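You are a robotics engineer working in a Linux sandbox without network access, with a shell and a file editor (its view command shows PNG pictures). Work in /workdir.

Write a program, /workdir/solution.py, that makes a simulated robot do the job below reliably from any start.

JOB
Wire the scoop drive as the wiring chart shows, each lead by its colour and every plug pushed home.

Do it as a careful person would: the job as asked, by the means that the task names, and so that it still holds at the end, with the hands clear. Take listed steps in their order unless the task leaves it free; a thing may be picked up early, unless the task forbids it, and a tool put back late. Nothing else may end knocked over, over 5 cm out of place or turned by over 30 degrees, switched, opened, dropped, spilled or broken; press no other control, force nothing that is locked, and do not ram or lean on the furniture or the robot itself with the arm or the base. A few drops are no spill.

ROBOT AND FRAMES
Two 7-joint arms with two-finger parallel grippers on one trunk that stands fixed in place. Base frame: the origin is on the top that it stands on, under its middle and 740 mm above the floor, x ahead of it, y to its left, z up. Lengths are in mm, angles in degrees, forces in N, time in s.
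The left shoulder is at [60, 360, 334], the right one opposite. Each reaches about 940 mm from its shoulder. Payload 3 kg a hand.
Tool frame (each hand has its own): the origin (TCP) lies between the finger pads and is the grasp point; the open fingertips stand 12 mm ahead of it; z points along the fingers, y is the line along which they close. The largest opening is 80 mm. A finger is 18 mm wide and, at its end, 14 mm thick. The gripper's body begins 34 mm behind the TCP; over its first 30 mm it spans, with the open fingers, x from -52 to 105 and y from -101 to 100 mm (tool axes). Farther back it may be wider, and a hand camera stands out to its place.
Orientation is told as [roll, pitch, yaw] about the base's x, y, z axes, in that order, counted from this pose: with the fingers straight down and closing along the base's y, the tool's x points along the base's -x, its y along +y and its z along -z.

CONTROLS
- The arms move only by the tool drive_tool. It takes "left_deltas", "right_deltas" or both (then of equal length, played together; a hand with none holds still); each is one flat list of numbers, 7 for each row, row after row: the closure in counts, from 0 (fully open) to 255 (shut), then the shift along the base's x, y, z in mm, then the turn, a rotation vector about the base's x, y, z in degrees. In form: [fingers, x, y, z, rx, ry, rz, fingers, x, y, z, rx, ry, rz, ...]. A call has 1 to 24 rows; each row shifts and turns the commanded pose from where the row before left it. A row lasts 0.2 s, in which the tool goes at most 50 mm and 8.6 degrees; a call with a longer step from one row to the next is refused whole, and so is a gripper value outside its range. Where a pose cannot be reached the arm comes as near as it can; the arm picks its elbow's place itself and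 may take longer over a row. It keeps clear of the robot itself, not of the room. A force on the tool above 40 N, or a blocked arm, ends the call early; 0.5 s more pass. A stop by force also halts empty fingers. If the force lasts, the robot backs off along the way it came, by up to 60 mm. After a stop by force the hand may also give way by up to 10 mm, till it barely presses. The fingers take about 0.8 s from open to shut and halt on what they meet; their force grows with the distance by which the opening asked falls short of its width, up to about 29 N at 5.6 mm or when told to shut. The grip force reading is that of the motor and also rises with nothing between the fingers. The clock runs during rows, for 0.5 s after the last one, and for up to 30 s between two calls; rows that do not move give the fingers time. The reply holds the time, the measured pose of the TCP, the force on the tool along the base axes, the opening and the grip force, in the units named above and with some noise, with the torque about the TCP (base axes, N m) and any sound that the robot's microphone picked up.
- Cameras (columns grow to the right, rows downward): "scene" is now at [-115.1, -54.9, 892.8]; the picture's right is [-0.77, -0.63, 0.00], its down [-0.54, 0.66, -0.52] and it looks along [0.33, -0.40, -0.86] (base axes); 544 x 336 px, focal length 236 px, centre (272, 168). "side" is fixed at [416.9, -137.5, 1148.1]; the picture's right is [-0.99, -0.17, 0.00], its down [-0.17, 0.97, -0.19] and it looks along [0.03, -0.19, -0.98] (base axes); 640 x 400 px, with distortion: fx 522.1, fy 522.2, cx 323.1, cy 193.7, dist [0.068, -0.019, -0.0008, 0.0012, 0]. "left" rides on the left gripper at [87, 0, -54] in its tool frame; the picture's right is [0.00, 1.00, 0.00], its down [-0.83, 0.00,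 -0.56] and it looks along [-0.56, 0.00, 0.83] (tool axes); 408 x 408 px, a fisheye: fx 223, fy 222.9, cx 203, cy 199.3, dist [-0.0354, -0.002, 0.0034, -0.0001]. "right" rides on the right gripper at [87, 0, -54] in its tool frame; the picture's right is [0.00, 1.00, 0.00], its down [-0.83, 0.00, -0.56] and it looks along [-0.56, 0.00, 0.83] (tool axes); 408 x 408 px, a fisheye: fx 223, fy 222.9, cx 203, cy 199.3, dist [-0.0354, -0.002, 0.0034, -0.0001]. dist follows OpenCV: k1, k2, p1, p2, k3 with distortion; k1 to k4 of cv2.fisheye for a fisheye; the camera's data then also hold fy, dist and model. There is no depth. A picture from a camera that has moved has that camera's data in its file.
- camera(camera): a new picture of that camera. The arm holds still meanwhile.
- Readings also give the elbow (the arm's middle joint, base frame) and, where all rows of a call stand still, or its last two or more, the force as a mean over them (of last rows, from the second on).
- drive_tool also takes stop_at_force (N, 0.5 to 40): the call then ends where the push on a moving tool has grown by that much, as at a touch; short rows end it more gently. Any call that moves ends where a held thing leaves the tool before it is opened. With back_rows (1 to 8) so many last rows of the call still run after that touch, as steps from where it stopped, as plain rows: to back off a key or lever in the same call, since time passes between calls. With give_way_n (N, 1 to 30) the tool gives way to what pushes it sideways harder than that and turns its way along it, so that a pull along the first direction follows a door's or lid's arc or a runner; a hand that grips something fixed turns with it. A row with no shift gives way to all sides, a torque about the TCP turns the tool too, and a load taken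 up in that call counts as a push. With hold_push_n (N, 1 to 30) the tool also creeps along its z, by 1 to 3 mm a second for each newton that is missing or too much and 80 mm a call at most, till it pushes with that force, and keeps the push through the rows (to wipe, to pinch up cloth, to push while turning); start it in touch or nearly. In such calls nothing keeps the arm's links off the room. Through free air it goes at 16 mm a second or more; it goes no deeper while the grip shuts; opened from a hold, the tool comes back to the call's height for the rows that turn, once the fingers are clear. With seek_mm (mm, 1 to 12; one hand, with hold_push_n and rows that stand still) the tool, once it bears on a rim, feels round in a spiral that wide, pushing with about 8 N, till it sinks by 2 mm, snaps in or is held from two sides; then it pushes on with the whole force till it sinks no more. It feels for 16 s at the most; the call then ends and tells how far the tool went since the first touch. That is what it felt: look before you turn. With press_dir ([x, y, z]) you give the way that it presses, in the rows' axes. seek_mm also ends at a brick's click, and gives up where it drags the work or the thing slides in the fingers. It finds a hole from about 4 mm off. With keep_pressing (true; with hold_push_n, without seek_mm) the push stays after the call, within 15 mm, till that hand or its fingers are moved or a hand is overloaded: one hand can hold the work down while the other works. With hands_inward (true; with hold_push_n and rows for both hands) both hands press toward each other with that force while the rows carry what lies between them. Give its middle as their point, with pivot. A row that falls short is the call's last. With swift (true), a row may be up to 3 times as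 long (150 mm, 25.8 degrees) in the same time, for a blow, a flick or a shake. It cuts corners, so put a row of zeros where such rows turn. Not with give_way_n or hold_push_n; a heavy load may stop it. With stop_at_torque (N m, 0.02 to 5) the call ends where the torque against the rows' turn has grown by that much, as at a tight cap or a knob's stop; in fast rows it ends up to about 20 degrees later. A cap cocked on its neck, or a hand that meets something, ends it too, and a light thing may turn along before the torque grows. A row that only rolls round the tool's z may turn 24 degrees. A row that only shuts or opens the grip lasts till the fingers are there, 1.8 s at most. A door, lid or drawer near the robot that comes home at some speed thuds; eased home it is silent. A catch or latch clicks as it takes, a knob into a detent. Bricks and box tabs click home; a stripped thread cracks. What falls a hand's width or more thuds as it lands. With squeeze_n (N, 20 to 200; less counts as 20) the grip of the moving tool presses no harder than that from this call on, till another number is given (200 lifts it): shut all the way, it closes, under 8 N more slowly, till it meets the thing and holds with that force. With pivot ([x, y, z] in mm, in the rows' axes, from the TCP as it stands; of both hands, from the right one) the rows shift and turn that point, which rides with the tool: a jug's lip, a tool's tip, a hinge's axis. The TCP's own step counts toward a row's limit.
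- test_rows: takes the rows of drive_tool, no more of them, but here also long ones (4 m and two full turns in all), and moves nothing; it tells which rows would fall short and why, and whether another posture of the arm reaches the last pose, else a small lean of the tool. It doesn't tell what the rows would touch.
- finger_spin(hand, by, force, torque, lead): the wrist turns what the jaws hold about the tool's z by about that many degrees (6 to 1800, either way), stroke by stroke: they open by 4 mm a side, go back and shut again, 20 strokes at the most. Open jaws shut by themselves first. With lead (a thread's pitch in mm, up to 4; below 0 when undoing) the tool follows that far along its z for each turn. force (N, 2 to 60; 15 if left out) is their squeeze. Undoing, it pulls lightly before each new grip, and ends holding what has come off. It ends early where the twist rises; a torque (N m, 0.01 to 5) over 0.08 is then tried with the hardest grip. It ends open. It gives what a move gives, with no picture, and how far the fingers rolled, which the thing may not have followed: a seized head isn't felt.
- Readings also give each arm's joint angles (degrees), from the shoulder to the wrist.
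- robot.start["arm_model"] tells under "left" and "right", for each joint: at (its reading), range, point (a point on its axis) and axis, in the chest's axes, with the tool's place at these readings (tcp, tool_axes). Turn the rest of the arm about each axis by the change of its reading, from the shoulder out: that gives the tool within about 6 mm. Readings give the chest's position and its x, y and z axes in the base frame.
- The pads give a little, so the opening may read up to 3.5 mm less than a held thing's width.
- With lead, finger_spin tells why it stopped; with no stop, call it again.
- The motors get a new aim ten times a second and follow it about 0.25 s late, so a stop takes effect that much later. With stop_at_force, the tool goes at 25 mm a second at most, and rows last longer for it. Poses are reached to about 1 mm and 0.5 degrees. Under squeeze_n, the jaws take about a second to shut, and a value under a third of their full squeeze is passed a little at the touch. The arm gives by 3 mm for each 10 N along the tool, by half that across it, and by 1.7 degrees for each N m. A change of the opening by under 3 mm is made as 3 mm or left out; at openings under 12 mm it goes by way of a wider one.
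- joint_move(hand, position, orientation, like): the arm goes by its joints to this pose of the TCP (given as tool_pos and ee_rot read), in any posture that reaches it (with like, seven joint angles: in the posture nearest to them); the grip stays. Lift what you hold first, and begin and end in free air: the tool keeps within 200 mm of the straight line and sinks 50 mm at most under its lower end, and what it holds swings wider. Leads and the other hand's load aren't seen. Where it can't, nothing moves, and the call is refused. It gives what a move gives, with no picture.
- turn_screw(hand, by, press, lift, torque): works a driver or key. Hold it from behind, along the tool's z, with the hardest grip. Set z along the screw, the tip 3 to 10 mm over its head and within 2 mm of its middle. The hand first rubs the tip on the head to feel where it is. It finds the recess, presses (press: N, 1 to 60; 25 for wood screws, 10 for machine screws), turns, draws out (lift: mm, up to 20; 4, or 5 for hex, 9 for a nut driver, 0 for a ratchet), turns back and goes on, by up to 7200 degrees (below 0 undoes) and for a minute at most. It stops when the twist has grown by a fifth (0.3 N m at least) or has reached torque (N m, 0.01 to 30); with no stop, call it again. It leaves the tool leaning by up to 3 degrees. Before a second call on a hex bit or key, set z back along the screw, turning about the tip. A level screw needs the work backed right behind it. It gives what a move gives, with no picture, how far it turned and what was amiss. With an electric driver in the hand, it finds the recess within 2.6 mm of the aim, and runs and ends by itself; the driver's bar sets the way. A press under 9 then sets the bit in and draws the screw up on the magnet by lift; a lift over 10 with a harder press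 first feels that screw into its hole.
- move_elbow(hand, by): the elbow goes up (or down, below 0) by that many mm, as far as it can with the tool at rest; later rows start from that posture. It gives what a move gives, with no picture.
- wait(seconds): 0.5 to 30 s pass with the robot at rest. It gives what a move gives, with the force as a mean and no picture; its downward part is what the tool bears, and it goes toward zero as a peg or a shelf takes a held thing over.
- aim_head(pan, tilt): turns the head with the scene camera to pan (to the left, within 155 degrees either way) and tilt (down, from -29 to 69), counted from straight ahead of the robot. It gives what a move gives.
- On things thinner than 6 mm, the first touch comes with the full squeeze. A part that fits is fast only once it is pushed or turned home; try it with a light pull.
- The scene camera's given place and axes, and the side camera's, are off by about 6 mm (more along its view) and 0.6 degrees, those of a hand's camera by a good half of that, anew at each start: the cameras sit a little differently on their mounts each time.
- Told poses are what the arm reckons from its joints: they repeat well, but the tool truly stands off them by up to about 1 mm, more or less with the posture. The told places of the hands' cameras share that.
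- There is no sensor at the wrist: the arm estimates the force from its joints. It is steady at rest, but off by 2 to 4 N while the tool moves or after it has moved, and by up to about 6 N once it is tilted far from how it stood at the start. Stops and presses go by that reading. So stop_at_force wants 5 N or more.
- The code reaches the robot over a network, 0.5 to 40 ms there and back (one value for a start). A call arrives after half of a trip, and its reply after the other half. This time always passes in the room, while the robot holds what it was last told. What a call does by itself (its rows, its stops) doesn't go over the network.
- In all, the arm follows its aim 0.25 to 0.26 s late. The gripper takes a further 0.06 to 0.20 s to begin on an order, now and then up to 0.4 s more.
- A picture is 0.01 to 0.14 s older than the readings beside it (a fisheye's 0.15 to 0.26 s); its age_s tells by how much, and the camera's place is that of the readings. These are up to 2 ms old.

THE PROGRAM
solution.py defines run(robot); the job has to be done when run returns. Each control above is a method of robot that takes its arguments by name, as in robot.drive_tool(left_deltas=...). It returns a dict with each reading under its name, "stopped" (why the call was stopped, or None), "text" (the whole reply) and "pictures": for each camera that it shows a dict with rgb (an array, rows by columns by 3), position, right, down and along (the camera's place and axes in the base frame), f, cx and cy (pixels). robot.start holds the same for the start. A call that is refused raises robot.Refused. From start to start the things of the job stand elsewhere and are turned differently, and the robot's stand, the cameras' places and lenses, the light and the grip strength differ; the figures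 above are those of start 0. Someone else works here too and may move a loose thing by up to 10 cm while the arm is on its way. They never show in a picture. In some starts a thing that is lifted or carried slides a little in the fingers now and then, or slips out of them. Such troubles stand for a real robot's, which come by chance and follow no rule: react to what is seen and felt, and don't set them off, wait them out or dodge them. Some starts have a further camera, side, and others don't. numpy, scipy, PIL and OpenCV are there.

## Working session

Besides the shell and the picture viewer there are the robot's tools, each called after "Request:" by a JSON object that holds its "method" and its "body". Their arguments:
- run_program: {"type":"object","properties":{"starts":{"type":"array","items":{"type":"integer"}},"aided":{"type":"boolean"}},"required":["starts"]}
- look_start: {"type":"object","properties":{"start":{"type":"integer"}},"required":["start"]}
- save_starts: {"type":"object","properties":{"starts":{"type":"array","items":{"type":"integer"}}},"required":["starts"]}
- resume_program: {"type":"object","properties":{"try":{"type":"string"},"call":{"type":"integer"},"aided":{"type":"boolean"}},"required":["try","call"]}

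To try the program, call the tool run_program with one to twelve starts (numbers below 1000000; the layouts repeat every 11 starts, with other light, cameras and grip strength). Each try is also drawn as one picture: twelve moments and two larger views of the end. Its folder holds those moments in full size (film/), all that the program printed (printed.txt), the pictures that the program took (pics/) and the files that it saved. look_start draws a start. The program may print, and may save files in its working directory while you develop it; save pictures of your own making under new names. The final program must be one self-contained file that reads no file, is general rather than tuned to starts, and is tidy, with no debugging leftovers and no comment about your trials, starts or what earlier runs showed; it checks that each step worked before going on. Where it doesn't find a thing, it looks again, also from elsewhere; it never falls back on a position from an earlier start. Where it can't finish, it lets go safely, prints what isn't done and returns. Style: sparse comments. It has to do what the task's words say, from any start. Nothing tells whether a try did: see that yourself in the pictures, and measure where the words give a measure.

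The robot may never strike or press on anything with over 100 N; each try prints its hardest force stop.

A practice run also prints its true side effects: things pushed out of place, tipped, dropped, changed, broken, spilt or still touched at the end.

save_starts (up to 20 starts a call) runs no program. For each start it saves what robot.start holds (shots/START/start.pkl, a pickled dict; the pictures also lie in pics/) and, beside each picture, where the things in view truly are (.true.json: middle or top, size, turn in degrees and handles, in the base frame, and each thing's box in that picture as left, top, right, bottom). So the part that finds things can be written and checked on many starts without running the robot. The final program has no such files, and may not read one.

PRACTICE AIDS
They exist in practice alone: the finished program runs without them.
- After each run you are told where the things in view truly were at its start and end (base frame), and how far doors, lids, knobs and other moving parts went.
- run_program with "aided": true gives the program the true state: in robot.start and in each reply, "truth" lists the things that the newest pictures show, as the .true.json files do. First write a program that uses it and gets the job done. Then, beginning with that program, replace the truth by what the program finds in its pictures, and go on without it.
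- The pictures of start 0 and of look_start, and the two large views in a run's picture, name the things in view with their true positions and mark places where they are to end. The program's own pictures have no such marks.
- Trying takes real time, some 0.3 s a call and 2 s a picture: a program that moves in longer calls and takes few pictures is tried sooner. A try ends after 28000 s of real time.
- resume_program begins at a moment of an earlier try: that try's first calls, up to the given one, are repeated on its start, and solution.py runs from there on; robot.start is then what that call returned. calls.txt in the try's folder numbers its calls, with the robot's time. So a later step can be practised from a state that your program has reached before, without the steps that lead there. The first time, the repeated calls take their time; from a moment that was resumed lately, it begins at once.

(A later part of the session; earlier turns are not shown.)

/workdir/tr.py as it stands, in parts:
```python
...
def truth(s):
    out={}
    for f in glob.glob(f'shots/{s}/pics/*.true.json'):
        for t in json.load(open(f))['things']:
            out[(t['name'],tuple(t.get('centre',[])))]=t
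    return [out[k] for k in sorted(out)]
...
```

```bash
cd /workdir && cat src/f_job.py
```

```text
# ---------------------------------------------------------------- the job

SURVEY, TRAVEL, CARRY = 240.0, 110.0, 75.0
LEFT_HOME, LEFT_GATE = tool([450, 150, 480], 0), tool([300, -60, 420], -60)
RIGHT_GATE, RIGHT_HOME = tool([450, -450, 330], 0), tool([-170, -688, 400], -125)
# The round neck behind the body can be held with the hand rolled, which lengthens the reach.
NECK_AXES = frame(0.0, 10.0, -18.0) @ TOOL_DOWN
NECK_GRIP = Pose(np.array([-24.0, 0.0, 0.0]) - 6.0 * NECK_AXES[:, 2], NECK_AXES)
MOST_MOVES = 60


class Setback(Exception):
    """A step did not work; the leads are looked at again."""


class Job:
    def __init__(self, robot):
        self.left, self.right = Arm(robot, "left"), Arm(robot, "right")
        self.arm = self.right
        self.row, self.sockets = None, []
        self.in_hand = None
        self.detours, self.setbacks = Counter(), []

    # ---- arms

    def go(self, *poses, **options):
        if not self.arm.move(*poses, **options):
            raise Setback(self.arm.reply["stopped"] or "the arm fell short")

    def rise(self, z=TRAVEL):
        if self.arm.pose.pos[2] < z - 2.0:
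            self.arm.move(self.arm.pose.at_height(z))

    def view_from(self, pose, **options):
        self.rise()
        self.arm.move(pose, rest=2, **options)
        return self.arm.look()

    def calibrate_camera(self, pose):
        views = [self.view_from(pose, opening=0.0)]
        for opening in (80.0, 23.0):
            self.arm.move(rest=6, opening=opening)
            views.append(self.arm.look())
        return calibrate(views[1:])

    def use(self, hand):
        """Only one arm works at a time; the other waits out of its way."""
        if hand == self.arm.name:
            return
        if hand == "left":
            self.rise(SURVEY)
            self.go(RIGHT_GATE)
            if not self.right.jump(RIGHT_HOME):
                raise Setback("the right arm cannot make way")
            self.arm = self.left
            self.go(LEFT_GATE, tool(self.row.point(300, 110, SURVEY), -90, -10))
            if not self.left.mount.any():
                self.calibrate_camera(tool(self.row.point(330, 120, 70), -90, -10))
        else:
            self.rise()
            self.go(tool(self.row.point(300, 60, 350), -60), LEFT_GATE, LEFT_HOME)
            self.left.straighten()
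            self.arm = self.right
            if not self.right.jump(RIGHT_GATE):
                raise Setback("the right arm cannot come back")

    # ---- looking

    def study(self):
        """Find the row of modules and its sockets, and read the chart."""
        self.left.move(self.left.pose.at_height(440), LEFT_HOME)
        for shift in (0.0, 30.0, -25.0):
            high = [self.view_from(tool([x + shift, -330, SURVEY], 90, -10, roll), opening=80.0)
                    for x, roll in ((780, 5), (550, 0), (380, 20))]
            row = find_row(high)
            low = [self.view_from(tool(row.point(x + shift, 70, 100), 90, 25, roll))
                   for x, roll in ((380, 20), (460, 0), (620, 0), (780, 0))]
            chart = read_chart(self.view_from(tool(row.point(500 + shift, 120, 270 - shift), 90, 38)), row)
            self.right.mount[:] = 0.0
            places = find_sockets(high + low, row, self.calibrate_camera(tool(row.point(600 + shift, 170, 70), 90, -10)))
            LOG("STUDY", row, chart, places if places is None else places[:, [0, 2]].T, self.right.mount)
            if chart and places is not None:
                break
        else:
            return False
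        row.depth = table_depth(high, row)
        self.row = row
        for colour, terminals in sorted(chart.items(), key=lambda item: item[1]):
            west, east = (Socket(colour, places[k], grip_for(row, places[k])) for k in terminals)
            west.twin, east.twin = east, west
            self.sockets += [west, east]
        return True

    def survey(self, effort):
        """Map the table; with more effort from lower down, then with the left hand too."""
        views = []
        if effort >= 2:
            self.use("left")
            views += [self.view_from(tool(self.row.point(x, 100, 220), -90, -10), opening=0.0) for x in (330, 230)]
        self.use("right")
        stations = ((740, SURVEY, 5), (430, SURVEY, 10)) if effort == 0 else \
            ((820, 170, -12), (680, 170, 0), (540, 170, 0), (400, 170, 20))
        for x, z, roll in stations:
            views.append(self.view_from(tool(self.row.point(x, 170, z), 90, -10, roll), opening=0.0))
            if z == SURVEY:
                self.arm.straighten()
        return Planner(Plan(views, self.row), self.sockets)

    # ---- handling

    def pick(self, plug, grip):
        self.use(grip.hand)
        arm, colour = self.arm, plug.colour
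        width = PLUG_SIZES[colour][0]
        self.rise()
        self.go((plug.pose @ grip.tool(colour)).at_height(TRAVEL), opening=width + 18.0, rest=2)
        view = arm.look()
        seen = fit_plug([view], colour, plug.pose, steps=(1.5, 1.5, 0.6, 0.25))
        LOG("CLOSE", seen.pos - plug.pos, "%.0f %.2f" % (wrap(seen.yaw - plug.yaw), seen.score), TRUTH(view, seen))
        if seen.score < 0.45:
            raise Setback("the plug is not where it was")
        grasp = seen.pose @ grip.tool(colour)
        self.go(grasp.shifted(22.0 * UP), opening=width + 8.0)
        arm.move(grasp, stop_at_force=12)
        if not arm.is_at(grasp, 3.0):
            raise Setback("something is in the fingers' way")
        arm.move(rest=5, opening=0.0)
        if abs(arm.opening - width + 1.0) > 1.5:
            raise Setback("the fingers did not close on the plug")
        self.in_hand = grip.tool(colour).inverse()

    def holding(self, pose):
        """The tool's pose that brings the held plug to this one."""
        return pose @ self.in_hand.inverse()

    def carry(self, *poses, step=25.0, **options):
        opening = self.arm.opening
        arrived = self.arm.move(*poses, step=step, **options)
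        if self.arm.opening < opening - 3.0:
            self.in_hand = None
            raise Setback("the plug slipped out")
        if not arrived:
            raise Setback(self.arm.reply["stopped"] or "the arm fell short")

    def release(self):
        self.arm.move(rest=3, opening=self.arm.opening + 9.0)
        self.in_hand = None

    def lay_down(self, colour, spot, yaw):
        rest = self.holding(lying(colour, spot, yaw))
        self.carry(self.arm.pose.at_height(max(CARRY, self.arm.pose.pos[2])), rest.at_height(CARRY),
                   rest.shifted(16.0 * UP))
        self.arm.move(rest.shifted(1.5 * UP), stop_at_force=10)
        self.release()
        self.rise()

    def relocate(self, move):
        self.pick(move.plug, move.grip)
        self.lay_down(move.plug.colour, move.spot, move.yaw)

    def rake(self, move):
        """Push the plug over the table with the fingertips."""
        self.use("right")
        row, plug = self.row, move.plug
        x, gap, goal = plug.pos[0], row.gap(plug.pos), row.gap(move.spot)
        way = np.sign(goal - gap)
        roll = np.interp(x, (330.0, 420.0, 820.0, 900.0), (14.0, 0.0, 0.0, -18.0))
        opening = 10.0 if abs(roll) < 5.0 else 0.0
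        tips = box((-9, 9), (-14 - opening / 2, 14 + opening / 2), [12])

        def fingers_at(gap):
            pose = tool(row.point(x, gap), 90, np.interp(gap, (58.0, 100.0), (26.0, 10.0)), roll)
            return pose.at_height(2.0 - pose.place(tips)[:, 2].min())

        extent = abs(plug.pose.axes[:, :2].T @ row.inward) @ [20.0, PLUG_SIZES[plug.colour][0] / 2]
        start = max(gap - way * (extent + 18.0), 17.0)
        self.rise()
        self.go(fingers_at(start).at_height(TRAVEL), fingers_at(start).shifted(25.0 * UP), opening=opening)
        self.arm.move(fingers_at(start), stop_at_force=12)
        if not self.arm.is_at(fingers_at(start), 6.0):
            raise Setback("something is in the fingers' way")
        end = goal - way * (extent + 6.0)
        self.go(*(fingers_at(g) for g in np.linspace(start, end, 2 + int(abs(end - start) / 15.0))[1:]))
        self.arm.move(fingers_at(end - way * 6.0).shifted(20.0 * UP))

    # ---- plugging in

    def seat(self, socket, short=0.0, roll=0.0):
        """The tool's pose with the held plug that far short of home."""
        return self.holding(Pose(socket.pos - (BODY_HALF + short) * self.row.inward, frame(self.row.yaw, 0.0, roll)))

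    def approach(self, socket):
        """Bring the nose before the socket; gives the roll that the arm needs there."""
        arm, nose = self.arm, PLUG_SIZES[socket.colour][2]
        if socket.grip.reverse:
            for roll, room in ((0.0, 14.0), (0.0, 6.0), (12.0, 5.0), (20.0, 4.0), (26.0, 4.0)):
                near = self.seat(socket, nose + room, roll)
                path = near.shifted(heading(self.row.yaw - 90) * 130.0).at_height(TRAVEL), near.at_height(TRAVEL), near
                if arm.reaches(*path):
                    self.carry(*path[:2], near.shifted(20.0 * UP))
                    self.carry(near, step=10.0, rest=2)
                    return roll
            raise Setback("the socket is out of reach")
        self.carry(self.seat(socket, 80.0).at_height(CARRY), self.seat(socket, nose + 22.0), rest=2)
        return 0.0

    def check_hold(self, colour):
        """See how the plug sits in the fingers, and allow for it."""
        view = self.arm.look()
        expected = self.arm.pose @ self.in_hand
        seen = fit_plug([view], colour, expected, IN_FINGERS, (1.0, 0.3))
        change = expected.inverse() @ seen.pose
        pitch = np.degrees(np.arcsin(change.axes[2, 0]))
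        LOG("HOLD", change.pos, "%.1f %.2f" % (pitch, seen.score), TRUTH(view, Plug(colour, expected)))

    def push_home(self, force=24.0, **options):
        reply = self.arm.drive(self.arm.still(10), hold_push_n=force, press_dir=self.row.inward.tolist(), **options)
        return "snap" in reply["text"]

    def feel_in(self, socket, roll, force):
        nose = PLUG_SIZES[socket.colour][2]
        self.carry(self.seat(socket, nose + 3.0, roll), step=12.0)
        snapped = self.push_home(force, seek_mm=4)
        LOG("SEEK", socket.colour, socket.pos[0].round(), self.arm.pose.pos - self.seat(socket, 0, roll).pos, snapped, notes(self.arm.reply)[:150])
        return snapped

    def back_out(self, socket, roll=0.0, room=4.0):
        short = self.row.gap(self.arm.pose.pos) - self.row.gap(self.seat(socket, 0.0, roll).pos)
        self.carry(self.arm.pose.shifted((short - PLUG_SIZES[socket.colour][2] - room) * self.row.inward), step=6.0, rest=1)

    def insert_by_neck(self, socket):
        """For a socket at the end of the reach: rest the plug in its twin and take it by the neck."""
        arm, row, rest, nose = self.arm, self.row, socket.twin, PLUG_SIZES[socket.colour][2]
        if rest.filled:
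            raise Setback("the socket is out of reach")
        self.approach(rest)
        self.feel_in(rest, 0.0, 8.0)
        resting = Pose((arm.pose @ self.in_hand).pos, frame(row.yaw))
        if row.gap(resting.pos) > BODY_HALF + nose - 5.0:
            raise Setback("the plug did not go in")
        arm.move(rest=4, opening=arm.opening + 13.0)
        self.in_hand = None
        self.go(arm.pose.shifted(-21.0 * row.inward), resting @ NECK_GRIP, step=10.0)
        arm.move(rest=6, opening=0.0)
        if not 4.0 < arm.opening < 9.0:
            raise Setback("the fingers did not close on the neck")
        self.in_hand = NECK_GRIP.inverse()
        self.back_out(rest, room=26.0)
        aim = socket.pos + resting.pos + row.gap(resting.pos) * row.inward - rest.pos
        first = sight_socket(arm.look(), row, rest.pos[0], rest.pos[2], bare=0.0)
        self.carry(self.seat(rest, 70.0).at_height(CARRY), self.seat(socket, 70.0).at_height(CARRY),
                   self.seat(socket, nose + 26.0), rest=2)
        second = sight_socket(arm.look(), row, socket.pos[0], socket.pos[2], bare=0.0)
        if first is not None and second is not None:
            aim += (second - socket.pos) - (first - rest.pos)
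        LOG("NECK", resting.pos, first, second, aim)
        for across, up in ((0, 0), (1.5, 0), (-1.5, 0), (0, 1.8), (0, -1.8), (2, 1.8), (-2, 1.8), (2, -1.8), (-2, -1.8)):
            offset = aim - socket.pos + across * heading(row.yaw - 90) + up * UP
            self.carry(self.seat(socket, nose + 4.0).shifted(offset), step=8.0, rest=1)
            arm.move(self.seat(socket, nose - 6.0).shifted(offset), step=2.0, stop_at_force=7)
            LOG("PECK", arm.pose.pos - self.seat(socket).pos)
            if row.gap(arm.pose.pos) < row.gap(self.seat(socket, nose - 1.0).pos) and self.push_home():
                return
            self.back_out(socket)
        raise Setback("the plug did not go in")

    def insert(self, move):
        socket, colour = move.socket, move.socket.colour
        self.pick(move.plug, move.grip)
        self.carry(self.arm.pose.at_height(CARRY), self.holding(lying(colour, move.spot, move.yaw)).at_height(CARRY))
        if socket.grip is RIGHT and not self.arm.reaches(self.seat(socket, 80.0).at_height(CARRY), self.seat(socket, -3.0)):
            self.insert_by_neck(socket)
        else:
            roll = self.approach(socket)
            for force in (24.0, 30.0):
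                self.check_hold(colour)
                if self.feel_in(socket, roll, force):
                    break
                self.back_out(socket, roll, 4.0 if socket.grip.reverse else 22.0)
            else:
                raise Setback("the plug did not click home")
        socket.filled = True
        self.release()
        self.arm.move(self.arm.pose.shifted(30.0 * UP - 8.0 * self.row.inward))

    # ---- the whole

    def let_go(self, move):
        """After a setback: lay down what is still held, where it came from."""
        try:
            if self.in_hand is not None:
                if self.row.gap(self.arm.pose.pos) < 45.0 and self.arm.pose.pos[2] < CARRY:
                    self.arm.move(self.arm.pose.shifted(-15.0 * self.row.inward), step=6.0)
                self.rise(TRAVEL)
                self.lay_down(move.plug.colour, move.plug.pos, move.plug.yaw)
        except Setback:
            pass
        if self.arm.pose.pos[2] < TRAVEL - 2.0 or self.in_hand is not None:
            self.release()
        self.rise()

    def choose(self, planner):
        """Finish a lead that is begun; else free the leads by the modules; else take the next."""
        waiting = [s for s in self.sockets if not s.filled]
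        options = {}
        for colour in dict.fromkeys(s.colour for s in sorted(waiting, key=lambda s: not s.twin.filled)):
            moves = []
            for move in planner.moves(colour):
                tries = sum(c == colour and (k == "rake") == (move.kind == "rake") and span(pos - move.plug.pos) < 15.0
                            for c, k, pos in self.setbacks)
                move.value -= 30.0 * tries + 10.0 * self.detours[colour] * (move.kind != "insert")
                if tries < 3:
                    moves.append(move)
            LOG("  ", colour, [(m.kind[:3], m.plug.pos[0].round().item(), round(m.value)) for m in moves])
            if moves:
                options[colour] = moves
        ranked = sorted(options.values(), key=lambda moves: (
            self.detours[moves[0].socket.colour] // 5, not moves[0].socket.twin.filled,
            any(move.kind != "rake" for move in moves)))
        return max(ranked[0], key=lambda move: move.value) if ranked else None

    def wire(self):
        effort = 0
        for _ in range(MOST_MOVES):
            if all(s.filled for s in self.sockets):
                return
            move = self.choose(self.survey(effort))
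            if move is None:
                effort += 1
                if effort > 2:
                    return
                continue
            effort = 0
            colour = move.plug.colour
            LOG("MOVE", move.kind, colour, "(%.0f,%.0f,%.0f)" % (move.plug.pos[0], self.row.gap(move.plug.pos), move.plug.yaw), move.grip.hand + "R" * move.grip.reverse,
                "s%.0f via (%.0f,%.0f,%.0f) v%.0f" % (move.socket.pos[0], move.spot[0], self.row.gap(move.spot), move.yaw, move.value))
            try:
                getattr(self, move.kind)(move)
                self.detours[colour] = 0 if move.kind == "insert" else self.detours[colour] + 1
            except Setback as why:
                LOG("SETBACK", why, self.arm.pose.pos, self.arm.opening, self.arm.joints.round())
                self.setbacks.append((colour, move.kind, move.plug.pos))
                self.detours[colour] += 1
                self.let_go(move)


def run(robot):
    job = Job(robot)
    if not job.study():
        print("Not done: the sockets or the wiring chart could not be made out.")
        return
    job.wire()
    job.use("right")
    for x, roll in ((380, 20), (460, 0), (620, 0), (780, 0)):
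        job.view_from(tool(job.row.point(x, 60, 110), 90, 5, roll), opening=80.0)
    job.rise(SURVEY)
    missing = [s.colour for s in job.sockets if not s.filled]
    LOG("END", missing)
    if missing:
        print("Not done: plugs still out:", ", ".join(missing))
```

```bash
cd /workdir && ls runs | tail -20 && ls runs/018_start0 runs/018_start0/film && cat lg.sh tl.py t.py dev.py tr.py mont.py
```

```text
009_start6
009_start7
009_start8
009_start9
010_start0
010_start4
010_start7
010_start8
011_start10
011_start5
011_start9
012_start2
013_start2
014_start0
015_start1
016_start1
017_start1
018_start0
018_start5
018_start9
runs/018_start0:
calls.txt
data.pkl
film
film.png
log.txt
pics
printed.txt
solution.py

runs/018_start0/film:
00_0s.png
01_27s.png
02_58s.png
03_84s.png
04_111s.png
05_150s.png
06_179s.png
07_225s.png
08_282s.png
09_350s.png
10_437s.png
11_540s.png
#!/bin/bash
grep -hE "^[A-Z]" $1/log.txt | sed -E -e "s/'name': '[a-z]* plug', //; s/'size': \[[^]]*\], //; s/, 'box': \[[^]]*\]//; s/; the commanded pose[^|]*//; s/([0-9])\.0([],])/\1\2/g" | tr -d "'" | cut -c1-${2:-300}
import sys,pickle,numpy as np
r,c=sys.argv[1:3];last=None;n=0
L=open(r+'/log.txt').read().split('\n');ctx={};cur=''
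for l in L:
    if l.startswith('MOVE'): cur=l[:60]
    if l.startswith('look'): ctx[int(l.split()[1])]=cur
known=[]
with open(r+'/data.pkl','rb') as f:
    while True:
        try: d=pickle.load(f)
        except EOFError: break
        T=sorted([(t['centre'],t['yaw']+90,t['tilt'],t['foot_top_z']) for t in d['truth'] if t['name']==c+' plug'])
        new=[t for t in T if all(np.linalg.norm(np.array(t[0])-k[0])>2.5 for k in known[-3:])]
        known+=new
        if new: print(n,ctx[n],[(*map(int,t[0]),int(t[1]),t[2]) for t in T])
        n+=1
from dev import *
import time
for r in RUNS:
    V,m=loadrun(r)
    S=[V[k][0] for k in ('r:s0','r:s1','r:s2')];row=Row(-200 if r.endswith('t2') else -150,90.,298.)
    calibrate([V['r:c80'][0],V['r:c20'][0]])
    xs=np.array([140,252,318,415,465,515,565,662,728,840.])+50*r.endswith('start1')
    so=[]
    for c,ks in dict(red=(0,1),orange=(2,3),black=(4,7),green=(5,8),blue=(6,9)).items():
        w,e=(Socket(c,row.point(xs[k],0,34),grip_for(row,row.point(xs[k],0,34))) for k in ks);w.twin,e.twin=e,w;so+=[w,e]
    t=time.time();P=Planner(Plan(S,row),so);out=[]
    for c in ('red','orange','black','green','blue'):
        M=P.moves(c)
        if not M: out.append(c+' NONE');continue
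        b=max(M,key=lambda m:m.value);out.append('%s %s%s(%d,%d)>(%d,%d) %d'%(c[:3],b.kind[:3],b.grip.hand[0]+'R'*b.grip.reverse,b.plug.pos[0],row.gap(b.plug.pos),b.spot[0],row.gap(b.spot),b.value))
    print(r[-7:],' | '.join(out),'%.1fs'%(time.time()-t))
import glob,pickle,numpy as np,cv2
from mont import mont
np.set_printoptions(precision=2,suppress=True,linewidth=170)
for f in sorted(glob.glob('/workdir/src/[a-z]_*.py')): exec(compile(open(f).read(),f,'exec'))
RUNS=['runs/009_start11','runs/009_start1','runs/007_start2']+[f'runs/009_start{i}' for i in range(3,11)]
def loadrun(r):
    D=pickle.load(open(r+'/data.pkl','rb'));m={'left':np.zeros(6),'right':np.zeros(6)};V={}
    for d in D:
        v=View(d['pic'],d['pos'],turn('xyz',d['rot'])@TOOL_DOWN,d['opening'],m[d['hand']]);v.truth=d['truth']
        V.setdefault(d['hand'][0]+':'+d['tag'],[]).append(v)
    return V,m
def bgr(v): return np.ascontiguousarray(v.rgb[...,::-1]).astype(np.uint8)
def LOG(*a): pass
def loadnew(r):
    V=[];m={'left':np.zeros(6),'right':np.zeros(6)}
    with open(r+'/data.pkl','rb') as f:
        while True:
            try: d=pickle.load(f)
            except EOFError: break
            v=View(d['pic'],d['pos'],d['axes'],d['opening'],m[d['hand']]);v.truth=d['truth'];v.hand=d['hand'];v.m0=d['mount'];V.append(v)
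    return V,m
def draw(v,plug,k=3,half=35):
    c=v.project(plug.pos).round().astype(int)
    im=cv2.resize(cv2.getRectSubPix(bgr(v),(2*half+1,)*2,tuple(map(float,c))),None,fx=k,fy=k,interpolation=cv2.INTER_CUBIC)
    for p in v.project(plug.pose.place(np.vstack([outline(v,plug.colour,plug.pose)[0],[[16,0,0],[19,0,0]]]))):
        cv2.circle(im,tuple(np.round(((p-c+half+.5)*k-.5)*8).astype(int)),6,(255,0,255),-1,cv2.LINE_AA,3)
    return np.ascontiguousarray(im[::-1,::-1])
def truepose(t):
    c=t['name'].split()[0];yaw=t['yaw']+90
    p=np.array(t['centre'])+heading(yaw)*(12-PLUG_SIZES[c][2])/2
    return c,p,yaw
def planpic(P,plugs=()):
    t=P.tint;im=np.dstack([t['blue']+t['black'],t['green']+t['black']+.55*t['orange'],t['red']+t['orange']+t['black']]).clip(0,1)*215+40*P.seen[...,None]
    im=im.astype(np.uint8).copy()
    for p in plugs:
        q=[np.array([(x-P.row.point(P.WEST))@heading(P.row.yaw-90),P.row.gap(x)])/P.PITCH for x in (p.pos,p.pose.place([35,0,0]))]
        cv2.arrowedLine(im,*[tuple(np.round(u).astype(int)) for u in q],(255,0,255),1)
    return im
import json,glob,sys
def truth(s):
    out={}
    for f in glob.glob(f'shots/{s}/pics/*.true.json'):
        for t in json.load(open(f))['things']:
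            out[(t['name'],tuple(t.get('centre',[])))]=t
    return [out[k] for k in sorted(out)]
if __name__=='__main__':
  for s in range(20):
    print('---',s)
    for t in truth(s):
        if 'lead' in t['name']: continue
        print(' ',t['name'],[int(v) for v in t['centre']],t.get('yaw'),t.get('tilt'),t.get('size') if s<3 or 'plug' not in t['name'] else t['size'][:2],end=';')
    print()
import sys,cv2,numpy as np
def mont(ims,cols,scale=1,labels=None):
    ims=[cv2.resize(i,None,fx=scale,fy=scale,interpolation=cv2.INTER_CUBIC if scale>1 else cv2.INTER_AREA) if scale!=1 else i for i in ims]
    h=max(i.shape[0] for i in ims);w=max(i.shape[1] for i in ims)
    rows=(len(ims)+cols-1)//cols
    out=np.zeros((rows*h,cols*w,3),np.uint8)
    for k,i in enumerate(ims):
        y,x=k//cols*h,k%cols*w
        out[y:y+i.shape[0],x:x+i.shape[1]]=i if i.ndim==3 else i[...,None]
        if labels: cv2.putText(out,str(labels[k]),(x+3,y+14),0,0.5,(0,255,255),1)
    return out
if __name__=='__main__':
    out,cols,scale=sys.argv[1],int(sys.argv[2]),float(sys.argv[3])
    fs=sys.argv[4:]
    cv2.imwrite(out,mont([cv2.imread(f) for f in fs],cols,scale,[f[-30:] for f in fs]))
```

View /workdir/start0/pics/000_side.png

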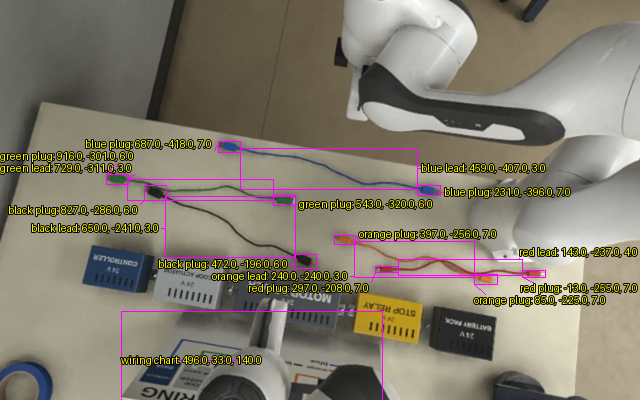

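```bash
cd /workdir && ./lg.sh runs/018_start5 170 | head -120
```

```text
STUDY Row(y=np.float64(-149.91265228283376), yaw=np.float64(90.18510699683087), depth=0.0) {red: [0, 1], orange: [2, 3], green: [5, 8], blue: [6, 9], black: [4, 7]} [[142
MOVE rake red (469,72,18) right s253 via (469,130,0) v-19
MOVE rake orange (421,28,5) right s416 via (421,145,0) v-32
MOVE relocate red (475,161,1) right s253 via (631,168,-1) v-8
CLOSE [ 0.6 -0.9  0. ] -1 0.65 true [-0.5 -0.1  0.5] yaw -0 tilt 90 [0, 13]
MOVE insert red (317,167,180) leftR s142 via (301,192,180) v22
CLOSE [-2.8 -0.6  0. ] 1 0.69 true [-1.3 -0.   0.5] yaw -1 tilt 90 [0, 13]
HOLD [0. 0. 1.] -5.7 0.23 true [-1.7 -1.   0.7] yaw 1 tilt 90 [29, 43]
SEEK red 142.0 [-2.9  2.5 -0.9] True t=156 the left tool went since the first touch: [-2.6, 9.6, -1.3] | heard: snap | stopped in row 10 (left hand): it sank and bears ag
MOVE insert red (355,192,-7) left s253 via (355,192,-7) v30
CLOSE [-3.4 -0.9  0. ] -2 0.68 true [4.5 0.5 0.5] yaw 0 tilt 90 [0, 13]
SETBACK the arm fell short [ 281.6 -275.3   75.1] 12.2 [106.  55. -42.  88.  30.  59. 119.]
MOVE rake red (356,190,-10) right s253 via (357,160,0) v0
MOVE insert red (357,156,7) left s253 via (357,156,7) v29
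CLOSE [-3.8 -1.5  0. ] -1 0.65 true [ 4.8 -0.6  0.5] yaw 1 tilt 90 [0, 13]
SETBACK the arm fell short [ 285.7 -267.4   75.3] 12.2 [106.  55. -43.  89.  31.  59. 118.]
MOVE insert red (361,154,8) left s253 via (361,154,8) v-2
CLOSE [-4.1 -1.2  0. ] -2 0.65 true [ 4.5 -0.1  0.5] yaw -0 tilt 90 [0, 13]
SETBACK the arm fell short [ 287.5 -266.4   75.9] 11.9 [106.  55. -44.  89.  31.  60. 118.]
MOVE rake red (364,152,9) right s253 via (365,175,0) v-29
MOVE insert orange (396,179,-40) right s416 via (871,228,-14) v-3
CLOSE [ 0.2 -1.8  0. ] 1 0.70 true [-0.2  0.2  0.5] yaw 0 tilt 90 [0, 13]
SETBACK something is in the fingers way [ 393.6 -329.2   26.4] 21.1 [-92. -41. 127. 156. 102.  20. -20.]
MOVE insert orange (395,179,-40) right s416 via (871,228,-14) v-33
CLOSE [-0.1 -1.5  0. ] 1 0.70 true [0.8 0.4 0.5] yaw 0 tilt 90 [0, 13]
SETBACK something is in the fingers way [ 391.7 -328.7   23. ] 21.1 [-131.  -25.  138.  166.  -29.  -15.   78.]
REFUSED it found no way there; nothing moved
MOVE rake orange (396,179,-40) right s416 via (396,205,0) v-47
MOVE insert orange (397,204,-30) right s416 via (871,204,-12) v-3
CLOSE [ 0.5 -1.7  0. ] -0 0.70 true [0.2 1.  0.5] yaw -1 tilt 90 [0, 13]
HOLD [0. 0. 0.] -6.9 0.32 true [-1.   0.4 -0.4] yaw 0 tilt 91 [27, 41]
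SEEK orange 416.0 [-0.2  0.8  0.1] True t=464 the right tool went since the first touch: [-0.1, 7.4, 0.7] | heard: snap | stopped in row 10 (right hand): it sank and bear
MOVE insert black (446,197,180) right s466 via (446,197,178) v30
CLOSE [-1.8  0.2  0. ] -1 0.85 true [1.2 0.7 0. ] yaw 0 tilt 90 [0, 12]
HOLD [0. 0. 0.] 0.3 0.73 true [-0.9  1.   0. ] yaw 1 tilt 90 [29, 41]
SEEK black 466.0 [-0.3  0.8 -0. ] True t=500 the right tool went since the first touch: [-0.1, 8.7, 0.6] | heard: snap | stopped in row 10 (right hand): it sank and bears
MOVE insert black (741,209,-17) right s663 via (741,209,-17) v30
CLOSE [-0.7 -1.6  0. ] -1 0.87 true [0.4 0.7 0. ] yaw -1 tilt 90 [0, 12]
HOLD [-0.1 -0.   3.3] 13.8 0.73 true [0.4 0.6 1.1] yaw -0 tilt 90 [30, 42]
SEEK black 663.0 [-0.  -4.5 -0.4] False t=530 the right tool went since the first touch: [-0.3, 7.6, -0.6] | stopped in row 10 (right hand): it sank and bears again, or i
HOLD [0. 0. 1.] -2.1 0.77 true [-0.3  1.2  0.3] yaw -0 tilt 86 [28, 43]
SEEK black 663.0 [-0.1 -4.5 -0.4] False t=540 the right tool went since the first touch: [-0.3, 4.3, 0.6] | stopped in row 10 (right hand): it sank and bears again, or is
SETBACK the plug did not click home [ 662.4 -199.5   46.8] 18.1 [ -9.  40.  22. 111.  -8.  30. -74.]
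MOVE rake black (742,209,-18) right s663 via (743,175,0) v-0
MOVE insert black (747,175,0) right s663 via (747,175,0) v30
CLOSE [-0.6 -1.1  0. ] 0 0.88 true [0.3 0.3 0. ] yaw -1 tilt 90 [0, 12]
HOLD [-0.   0.   0.6] -0.9 0.70 true [0.8 0.4 0.3] yaw -1 tilt 90 [30, 42]
SEEK black 663.0 [-0.  -0.7 -0.7] True t=592 the right tool went since the first touch: [0.2, 9, 0.8] | heard: snap | stopped in row 10 (right hand): it sank and bears ag
MOVE insert green (537,148,-163) right s516 via (466,228,193) v20
CLOSE [-4.1 -1.2  0. ] -2 0.61 true [1.2 1.1 0.5] yaw 0 tilt 88 [0, 12]
HOLD [0. 0. 0.] -3.9 0.45 true [-0.3  0.8 -0.2] yaw -0 tilt 88 [30, 42]
SEEK green 516.0 [-0.5 -0.   0.8] True t=624 the right tool went since the first touch: [-0.5, 7.3, 0.7] | heard: snap | stopped in row 10 (right hand): it sank and bears
MOVE rake green (802,105,10) right s729 via (802,130,0) v9
MOVE insert green (800,130,3) right s729 via (800,130,3) v27
CLOSE [ 0.1 -1.5  0. ] -1 0.71 true [-0.3  0.   0.5] yaw 1 tilt 90 [0, 11]
HOLD [0. 0. 0.] -0.9 0.45 true [0.5 0.2 0.1] yaw 0 tilt 90 [29, 40]
SEEK green 729.0 [ 0.1 -0.   0.5] True t=666 the right tool went since the first touch: [0.5, 7.4, 0.7] | heard: snap | stopped in row 10 (right hand): it sank and bears 
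MOVE insert blue (648,229,2) right s841 via (871,156,7) v26
CLOSE [ 1.3 -0.9  0. ] 0 0.72 true [-0.4  0.2  0. ] yaw 0 tilt 90 [0, 14]
HOLD [0. 0. 1.] -0.9 0.53 true [ 1.2  0.2 -0.4] yaw -0 tilt 90 [27, 42]
SEEK blue 841.0 [-0.6 -1.1 -0. ] True t=695 the right tool went since the first touch: [-0.2, 9.7, 0.9] | heard: snap | stopped in row 10 (right hand): it sank and bears 
MOVE insert blue (490,221,-173) right s566 via (490,221,187) v29
CLOSE [-2.1 -0.2  0. ] -2 0.67 true [0.8 0.1 0. ] yaw -0 tilt 90 [0, 14]
HOLD [0. 0. 0.] -0.9 0.56 true [-0.7  0.2 -0.1] yaw 0 tilt 90 [28, 42]
SEEK blue 566.0 [ 0.1  1.  -0.2] True t=722 the right tool went since the first touch: [-0.2, 9.5, 0.5] | heard: snap | stopped in row 10 (right hand): it sank and bears 
MOVE insert red (336,212,-14) left s253 via (336,212,-14) v30
CLOSE [-2.6 -0.5  0. ] 0 0.68 true [4.3 0.1 0.5] yaw -1 tilt 90 [0, 13]
SETBACK the arm fell short [ 279.8 -285.8   76.1] 11.9 [100.  52. -33.  86.  20.  57. 119.]
MOVE insert red (338,212,-14) left s253 via (338,212,-14) v-1
CLOSE [-2.3 -0.6  0. ] 0 0.67 true [4.4 0.4 0.5] yaw 0 tilt 90 [0, 13]
SETBACK the arm fell short [ 279.4 -283.4   74.8] 11.9 [101.  53. -35.  87.  22.  57. 119.]
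MOVE insert red (340,211,-12) left s253 via (340,211,-12) v-31
CLOSE [-2.9 -0.6  0. ] -1 0.68 true [3.6 0.6 0.5] yaw -0 tilt 90 [0, 13]
SETBACK the arm fell short [ 280.7 -284.6   74.5] 12.2 [100.  53. -35.  86.  21.  57. 119.]
MOVE rake red (343,209,-13) right s253 via (344,145,0) v-77
MOVE insert red (341,177,6) left s253 via (341,177,6) v26
CLOSE [-3.2 -0.6  0. ] -2 0.63 true [3.6 0.1 0.5] yaw -0 tilt 90 [0, 13]
SETBACK the arm fell short [ 281.7 -275.4   75. ] 11.9 [105.  55. -41.  88.  28.  59. 119.]
MOVE insert red (343,175,9) left s253 via (343,175,9) v-5
CLOSE [-2.8 -1.6  0. ] -4 0.52 true [4.2 0.6 0.5] yaw 0 tilt 90 [0, 13]
SETBACK the arm fell short [ 283.1 -274.7   74.3] 11.9 [106.  56. -42.  88.  30.  59. 119.]
MOVE insert red (346,172,3) left s253 via (346,172,4) v-35
CLOSE [-3.2 -1.7  0. ] -1 0.46 true [ 5.1 -0.4  0.5] yaw 2 tilt 90 [0, 13]
SETBACK the arm fell short [ 282.9 -270.4   74.1] 12.2 [106.  55. -42.  89.  30.  58. 119.]
MOVE rake red (352,173,4) right s253 via (353,205,0) v-110
MOVE rake red (345,207,-13) right s253 via (345,175,0) v-122
MOVE rake red (347,172,1) right s253 via (348,205,0) v-130
MOVE rake red (343,209,-15) right s253 via (344,175,0) v-142
MOVE rake red (346,173,1) right s253 via (347,205,0) v-150
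MOVE rake red (343,209,-14) right s253 via (344,175,0) v-164
MOVE rake red (345,174,3) right s253 via (346,205,0) v-170
MOVE rake red (343,209,-14) right s253 via (343,175,0) v-184
MOVE rake red (346,174,2) right s253 via (347,205,0) v-190
MOVE rake red (343,209,-14) right s253 via (344,175,0) v-203
MOVE rake red (346,173,2) right s253 via (346,205,0) v-210
MOVE rake red (342,210,-14) right s253 via (342,190,0) v-219
MOVE rake red (343,189,0) right s253 via (343,220,0) v-230
MOVE rake red (336,225,-21) right s253 via (336,190,0) v-241
MOVE insert red (339,191,0) left s253 via (339,191,0) v-1
CLOSE [-3.  -0.9  0. ] -1 0.66 true [4.2 0.3 0.5] yaw -0 tilt 90 [0, 13]
SETBACK the arm fell short [ 282.5 -279.8   75.1] 11.9 [103.  54. -38.  87.  25.  58. 119.]
MOVE rake red (340,191,-1) right s253 via (341,220,0) v-259
MOVE insert red (334,227,-21) left s253 via (334,227,-21) v-0
CLOSE [-1.9 -0.9  0. ] -1 0.67 true [3.3 0.7 0.5] yaw -0 tilt 90 [0, 13]
SETBACK the arm fell short [ 278.8 -290.1   75.1] 12.2 [ 98.  52. -30.  86.  17.  56. 119.]
MOVE rake red (335,225,-20) right s253 via (336,205,0) v-278
MOVE rake red (336,205,-8) right s253 via (337,175,0) v-294
MOVE rake red (341,171,4) right s253 via (341,205,0) v-300
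MOVE rake red (338,220,-17) right s253 via (339,190,0) v-311
MOVE rake red (339,189,0) right s253 via (340,220,0) v-320
MOVE insert red (334,227,-21) left s253 via (334,227,-21) v-0
CLOSE [-3.1 -0.7  0. ] -1 0.68 true [4.4 0.7 0.5] yaw 0 tilt 90 [0, 13]
SETBACK the arm fell short [ 279.2 -290.4   75.5] 11.9 [ 96.  52. -29.  86.  16.  56. 119.]
MOVE rake red (335,226,-20) right s253 via (336,205,0) v-338
MOVE rake red (337,204,-8) right s253 via (338,175,0) v-355
MOVE rake red (341,172,10) right s253 via (341,205,0) v-360
MOVE rake red (341,206,-11) right s253 via (341,175,0) v-373
MOVE rake red (342,171,5) right s253 via (343,205,0) v-380
MOVE rake red (340,213,-16) right s253 via (341,190,0) v-389
MOVE rake red (342,189,0) right s253 via (343,220,0) v-400
```

View /workdir/runs/018_start5/film.png

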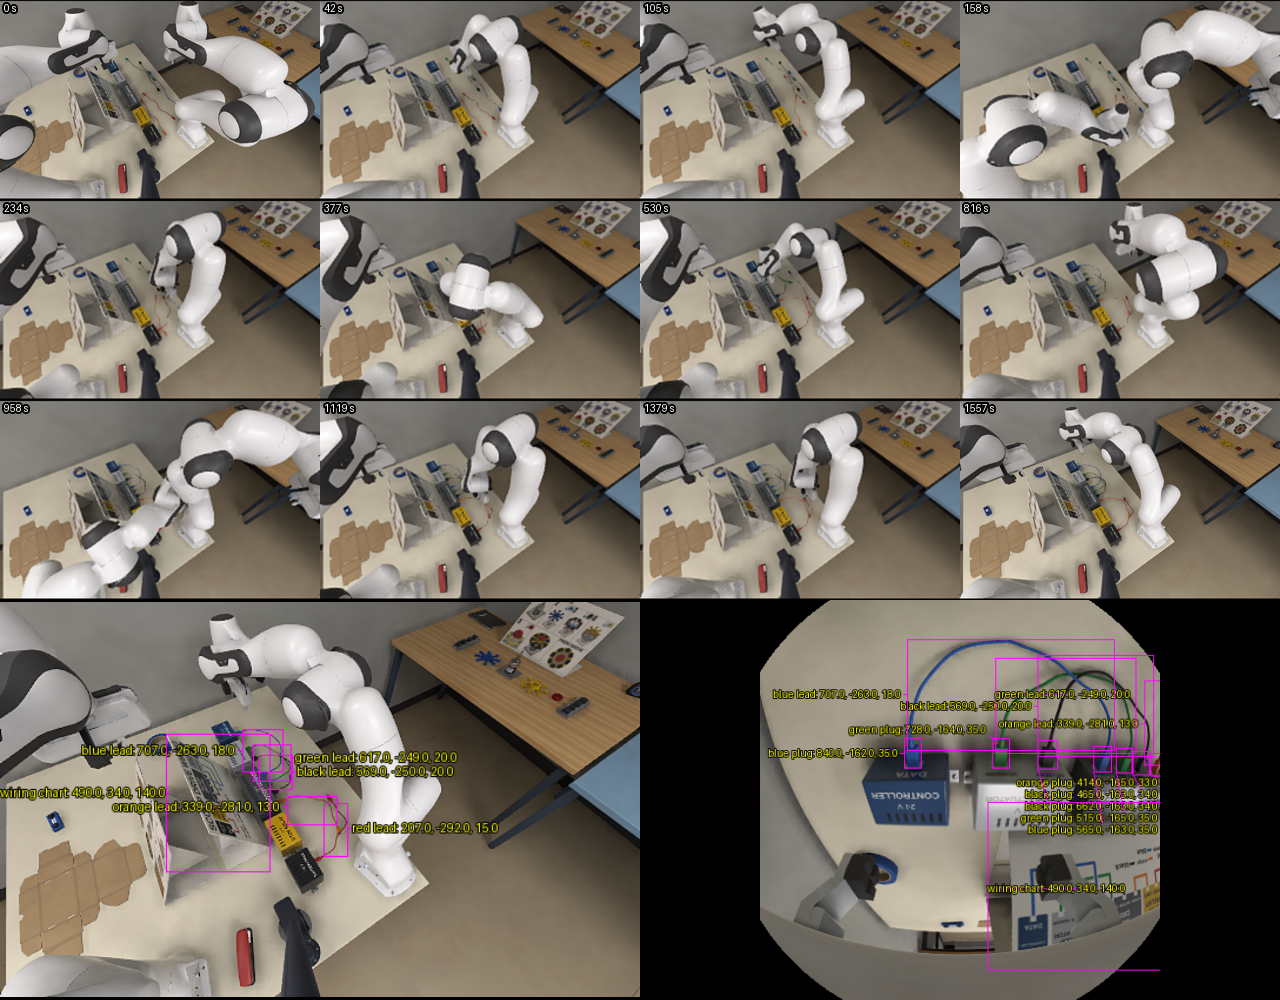

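```bash
cd /workdir && cat > lay2.py <<'E'
from tr import truth
import numpy as np
for s in list(range(11))+[11,12,13,16]:
    T=truth(s); fy=-200 if s%11==2 else -150
    out=[]
    for c in ('red','orange','black','green','blue'):
        P=sorted([(int(t['centre'][0]),int(fy-t['centre'][1]),int((t['yaw']+90+180)%360-180)) for t in T if t['name']==c+' plug'])
        out.append(c[:3]+' '+' '.join('(%d,%d,%d)'%p for p in P))
    print(s,' | '.join(out))
E
python lay2.py; python t.py; ./lg.sh runs/018_start0 150 | grep -vE "^(CLOSE|HOLD)" | head -60
```

```text
0 red (-13,105,-171) (297,58,9) | ora (85,75,174) (397,106,-6) | bla (472,46,166) (827,136,-14) | gre (543,170,-177) (916,151,3) | blu (231,246,177) (687,268,-3)
1 red (207,260,-161) (505,160,19) | ora (297,124,-168) (604,61,12) | bla (488,61,-175) (853,30,5) | gre (541,109,172) (910,160,-8) | blu (375,248,-175) (830,208,5)
2 red (129,261,-178) (443,256,-4) | ora (144,73,-176) (456,50,5) | bla (493,69,162) (849,74,14) | gre (395,136,176) (762,110,3) | blu (305,264,-177) (760,238,4)
3 red (-9,55,178) (305,64,-2) | ora (127,47,162) (425,144,-18) | bla (556,107,-178) (918,55,13) | gre (420,81,165) (781,178,-15) | blu (201,221,-179) (658,212,1)
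4 red (-1,54,175) (311,82,-5) | ora (140,32,171) (450,79,-9) | bla (524,64,-179) (889,56,1) | gre (463,171,170) (825,252,-15) | blu (219,248,-169) (663,154,16)
5 red (166,158,-164) (468,73,16) | ora (106,43,-178) (419,31,2) | bla (444,197,178) (810,213,-3) | gre (563,222,-165) (922,125,15) | blu (193,243,-178) (649,229,2)
6 red (181,239,-174) (493,208,6) | ora (145,104,-167) (450,32,13) | bla (562,114,-172) (924,63,8) | gre (492,157,-180) (865,157,0) | blu (310,250,178) (766,268,-2)
7 red (199,225,172) (510,268,-8) | ora (185,42,175) (497,72,-5) | bla (441,109,176) (806,134,-4) | gre (471,37,179) (844,45,-1) | blu (266,236,176) (722,265,-4)
8 red (9,53,-178) (324,47,-3) | ora (106,31,142) (395,110,9) | bla (519,109,-180) (885,108,0) | gre (452,182,171) (821,239,-9) | blu (245,205,176) (701,237,-4)
9 red (32,62,166) (336,139,-14) | ora (122,65,172) (432,110,-8) | bla (451,162,-167) (808,81,13) | gre (557,155,-178) (930,140,2) | blu (336,256,-175) (792,219,5)
10 red (-11,31,175) (301,60,-5) | ora (135,41,159) (429,152,-21) | bla (405,99,179) (771,103,-1) | gre (541,204,-167) (905,123,13) | blu (336,218,174) (791,263,-6)
11 red (-13,105,-171) (297,58,9) | ora (85,75,174) (397,106,-6) | bla (472,46,166) (827,136,-14) | gre (543,170,-177) (916,151,3) | blu (231,246,177) (687,268,-3)
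12 red (207,260,-161) (505,160,19) | ora (297,124,-168) (604,61,12) | bla (488,61,-175) (853,30,5) | gre (541,109,172) (910,160,-8) | blu (375,248,-175) (830,208,5)
13 red (129,261,-178) (443,256,-4) | ora (144,73,-176) (456,50,5) | bla (493,69,162) (849,74,14) | gre (395,136,176) (762,110,3) | blu (305,264,-177) (760,238,4)
16 red (166,158,-164) (468,73,16) | ora (106,43,-178) (419,31,2) | bla (444,197,178) (810,213,-3) | gre (563,222,-165) (922,125,15) | blu (193,243,-178) (649,229,2)
start11 red rakr(300,61)>(300,130) -24 | ora relrR(400,107)>(660,228) 1 | bla rakr(477,48)>(477,130) 0 | gre insr(546,171)>(435,252) 16 | blu insr(687,269)>(870,143) 19 5.0s
_start1 red relr(507,160)>(480,144) -17 | ora relr(299,125)>(330,156) -16 | bla rakr(492,61)>(492,130) -41 | gre insr(544,110)>(495,252) 16 | blu insr(831,209)>(870,191) 8 4.1s
_start2 red relr(443,257)>(435,120) -43 | ora rakr(456,51)>(456,130) -28 | bla rakr(850,75)>(850,129) -38 | gre insr(763,111)>(763,111) 17 | blu relr(760,240)>(750,215) -16 4.2s
_start3 red rakr(308,65)>(308,130) -23 | ora relr(429,145)>(675,252) 4 | bla insr(561,107)>(435,252) -11 | gre rakr(424,82)>(424,175) -13 | blu insr(659,213)>(855,119) 27 4.3s
_start4 red rakr(310,80)>(310,130) -20 | ora rakr(450,78)>(450,130) -19 | bla rakr(525,64)>(525,130) -39 | gre insr(826,252)>(690,119) 21 | blu insr(660,154)>(870,155) 26 4.2s
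_start5 red rakr(468,74)>(468,130) -18 | ora rakr(420,30)>(420,130) -25 | bla insr(446,197)>(446,197) 29 | gre insr(564,223)>(495,180) 17 | blu insr(649,229)>(870,191) 5 3.9s
_start6 red relr(492,208)>(615,132) -16 | ora rakr(449,32)>(449,130) -24 | bla insr(563,115)>(435,252) -3 | gre insr(492,158)>(510,120) 20 | blu insr(764,268)>(870,131) 12 3.9s
_start7 red relr(508,268)>(615,144) -29 | ora rakr(495,71)>(495,145) -22 | bla insr(440,110)>(420,192) 25 | gre rakr(842,46)>(842,129) -46 | blu insr(718,266)>(870,155) 23 4.4s
_start8 red rakr(324,46)>(324,145) -32 | ora relr(395,110)>(750,251) 0 | bla insr(521,108)>(420,252) 14 | gre insr(822,238)>(690,119) 23 | blu insr(699,235)>(705,119) 27 4.5s
_start9 red relrR(334,138)>(690,204) -2 | ora relr(431,110)>(705,252) 0 | bla relr(451,162)>(315,228) -14 | gre insr(556,154)>(465,252) 21 | blu insr(789,219)>(870,131) 12 4.4s
start10 red rakr(300,60)>(300,130) -27 | ora relr(427,151)>(735,227) 1 | bla rakr(770,102)>(770,129) -22 | gre insr(541,204)>(465,204) 20 | blu insr(790,262)>(855,119) 28 5.5s
STUDY Row(y=np.float64(-150.15417008729412), yaw=np.float64(90.08217694743915), depth=0.0) {red: [0, 1], orange: [2, 3], green: [5, 8], blue: [6, 9], 
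MOVE rake red (296,58,11) right s252 via (296,130,0) v-25
MOVE relocate red (297,130,-12) rightR s252 via (645,240,345) v-29
SETBACK the plug is not where it was [ 299.8 -280.6  110.4] 31.0 [  29.  -15.  -16.  173.    5.   35. -158.]
MOVE rake red (298,130,-13) right s252 via (299,175,0) v-47
MOVE rake red (293,177,-25) right s252 via (293,145,0) v-49
MOVE rake red (300,141,-9) right s252 via (301,190,0) v-65
MOVE relocate orange (364,218,-9) rightR s416 via (645,228,345) v-1
MOVE insert orange (344,172,169) right s318 via (330,132,163) v23
SEEK orange 318.0 [-0.2  1.3  0.7] True t=184 the right tool went since the first touch: [0, 7.7, 0.6] | heard: snap | stopped in row 10 (right hand):
MOVE insert orange (493,243,-22) right s416 via (493,243,-22) v29
SEEK orange 416.0 [-0.4  1.7  0.9] True t=217 the right tool went since the first touch: [0.3, 7.7, 0.5] | heard: snap | stopped in row 10 (right hand
MOVE rake black (474,47,166) right s465 via (474,130,0) v-0
MOVE insert black (469,133,-166) right s465 via (420,156,183) v26
SEEK black 465.0 [-0.3 -0.   0.6] True t=267 the right tool went since the first touch: [-0.1, 9, 0.6] | heard: snap | stopped in row 10 (right hand):
MOVE insert black (757,144,8) right s663 via (757,144,8) v29
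SEEK black 663.0 [-0.4  1.2  0.2] True t=296 the right tool went since the first touch: [-0.3, 9.2, 0.5] | heard: snap | stopped in row 10 (right hand
MOVE insert green (543,170,-177) right s516 via (465,120,176) v23
SEEK green 516.0 [-1.   0.6  1.5] True t=330 the right tool went since the first touch: [-0.3, 7.7, 1.4] | heard: snap | stopped in row 10 (right hand
MOVE insert green (799,163,2) right s729 via (799,163,2) v28
SEEK green 729.0 [-0.5  0.9  0.1] True t=360 the right tool went since the first touch: [-0.4, 8.7, 0.7] | heard: snap | stopped in row 10 (right hand
MOVE insert blue (686,269,-3) right s841 via (870,144,9) v20
SEEK blue 841.0 [-0.4  0.2 -0. ] True t=388 the right tool went since the first touch: [-0.7, 12.3, 0.1] | heard: snap | stopped in row 10 (right hand
MOVE insert blue (493,231,-172) right s566 via (493,231,188) v30
SEEK blue 566.0 [-0.4 -0.7 -0. ] True t=415 the right tool went since the first touch: [0.2, 9.6, 0.7] | heard: snap | stopped in row 10 (right hand):
MOVE relocate red (459,195,-17) right s252 via (630,252,-13) v-44
MOVE insert red (324,170,162) leftR s141 via (324,170,162) v29
SEEK red 141.0 [-1.2  1.3  1.3] True t=487 the left tool went since the first touch: [-0.2, 7.5, 1] | heard: snap | stopped in row 10 (left hand): it 
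MOVE insert red (331,233,-19) left s252 via (331,233,-19) v29
SETBACK the arm fell short [ 279.4 -295.8   75. ] 12.2 [ 94.  51. -26.  85.  13.  55. 119.]
REFUSED it found no way there; nothing moved
```

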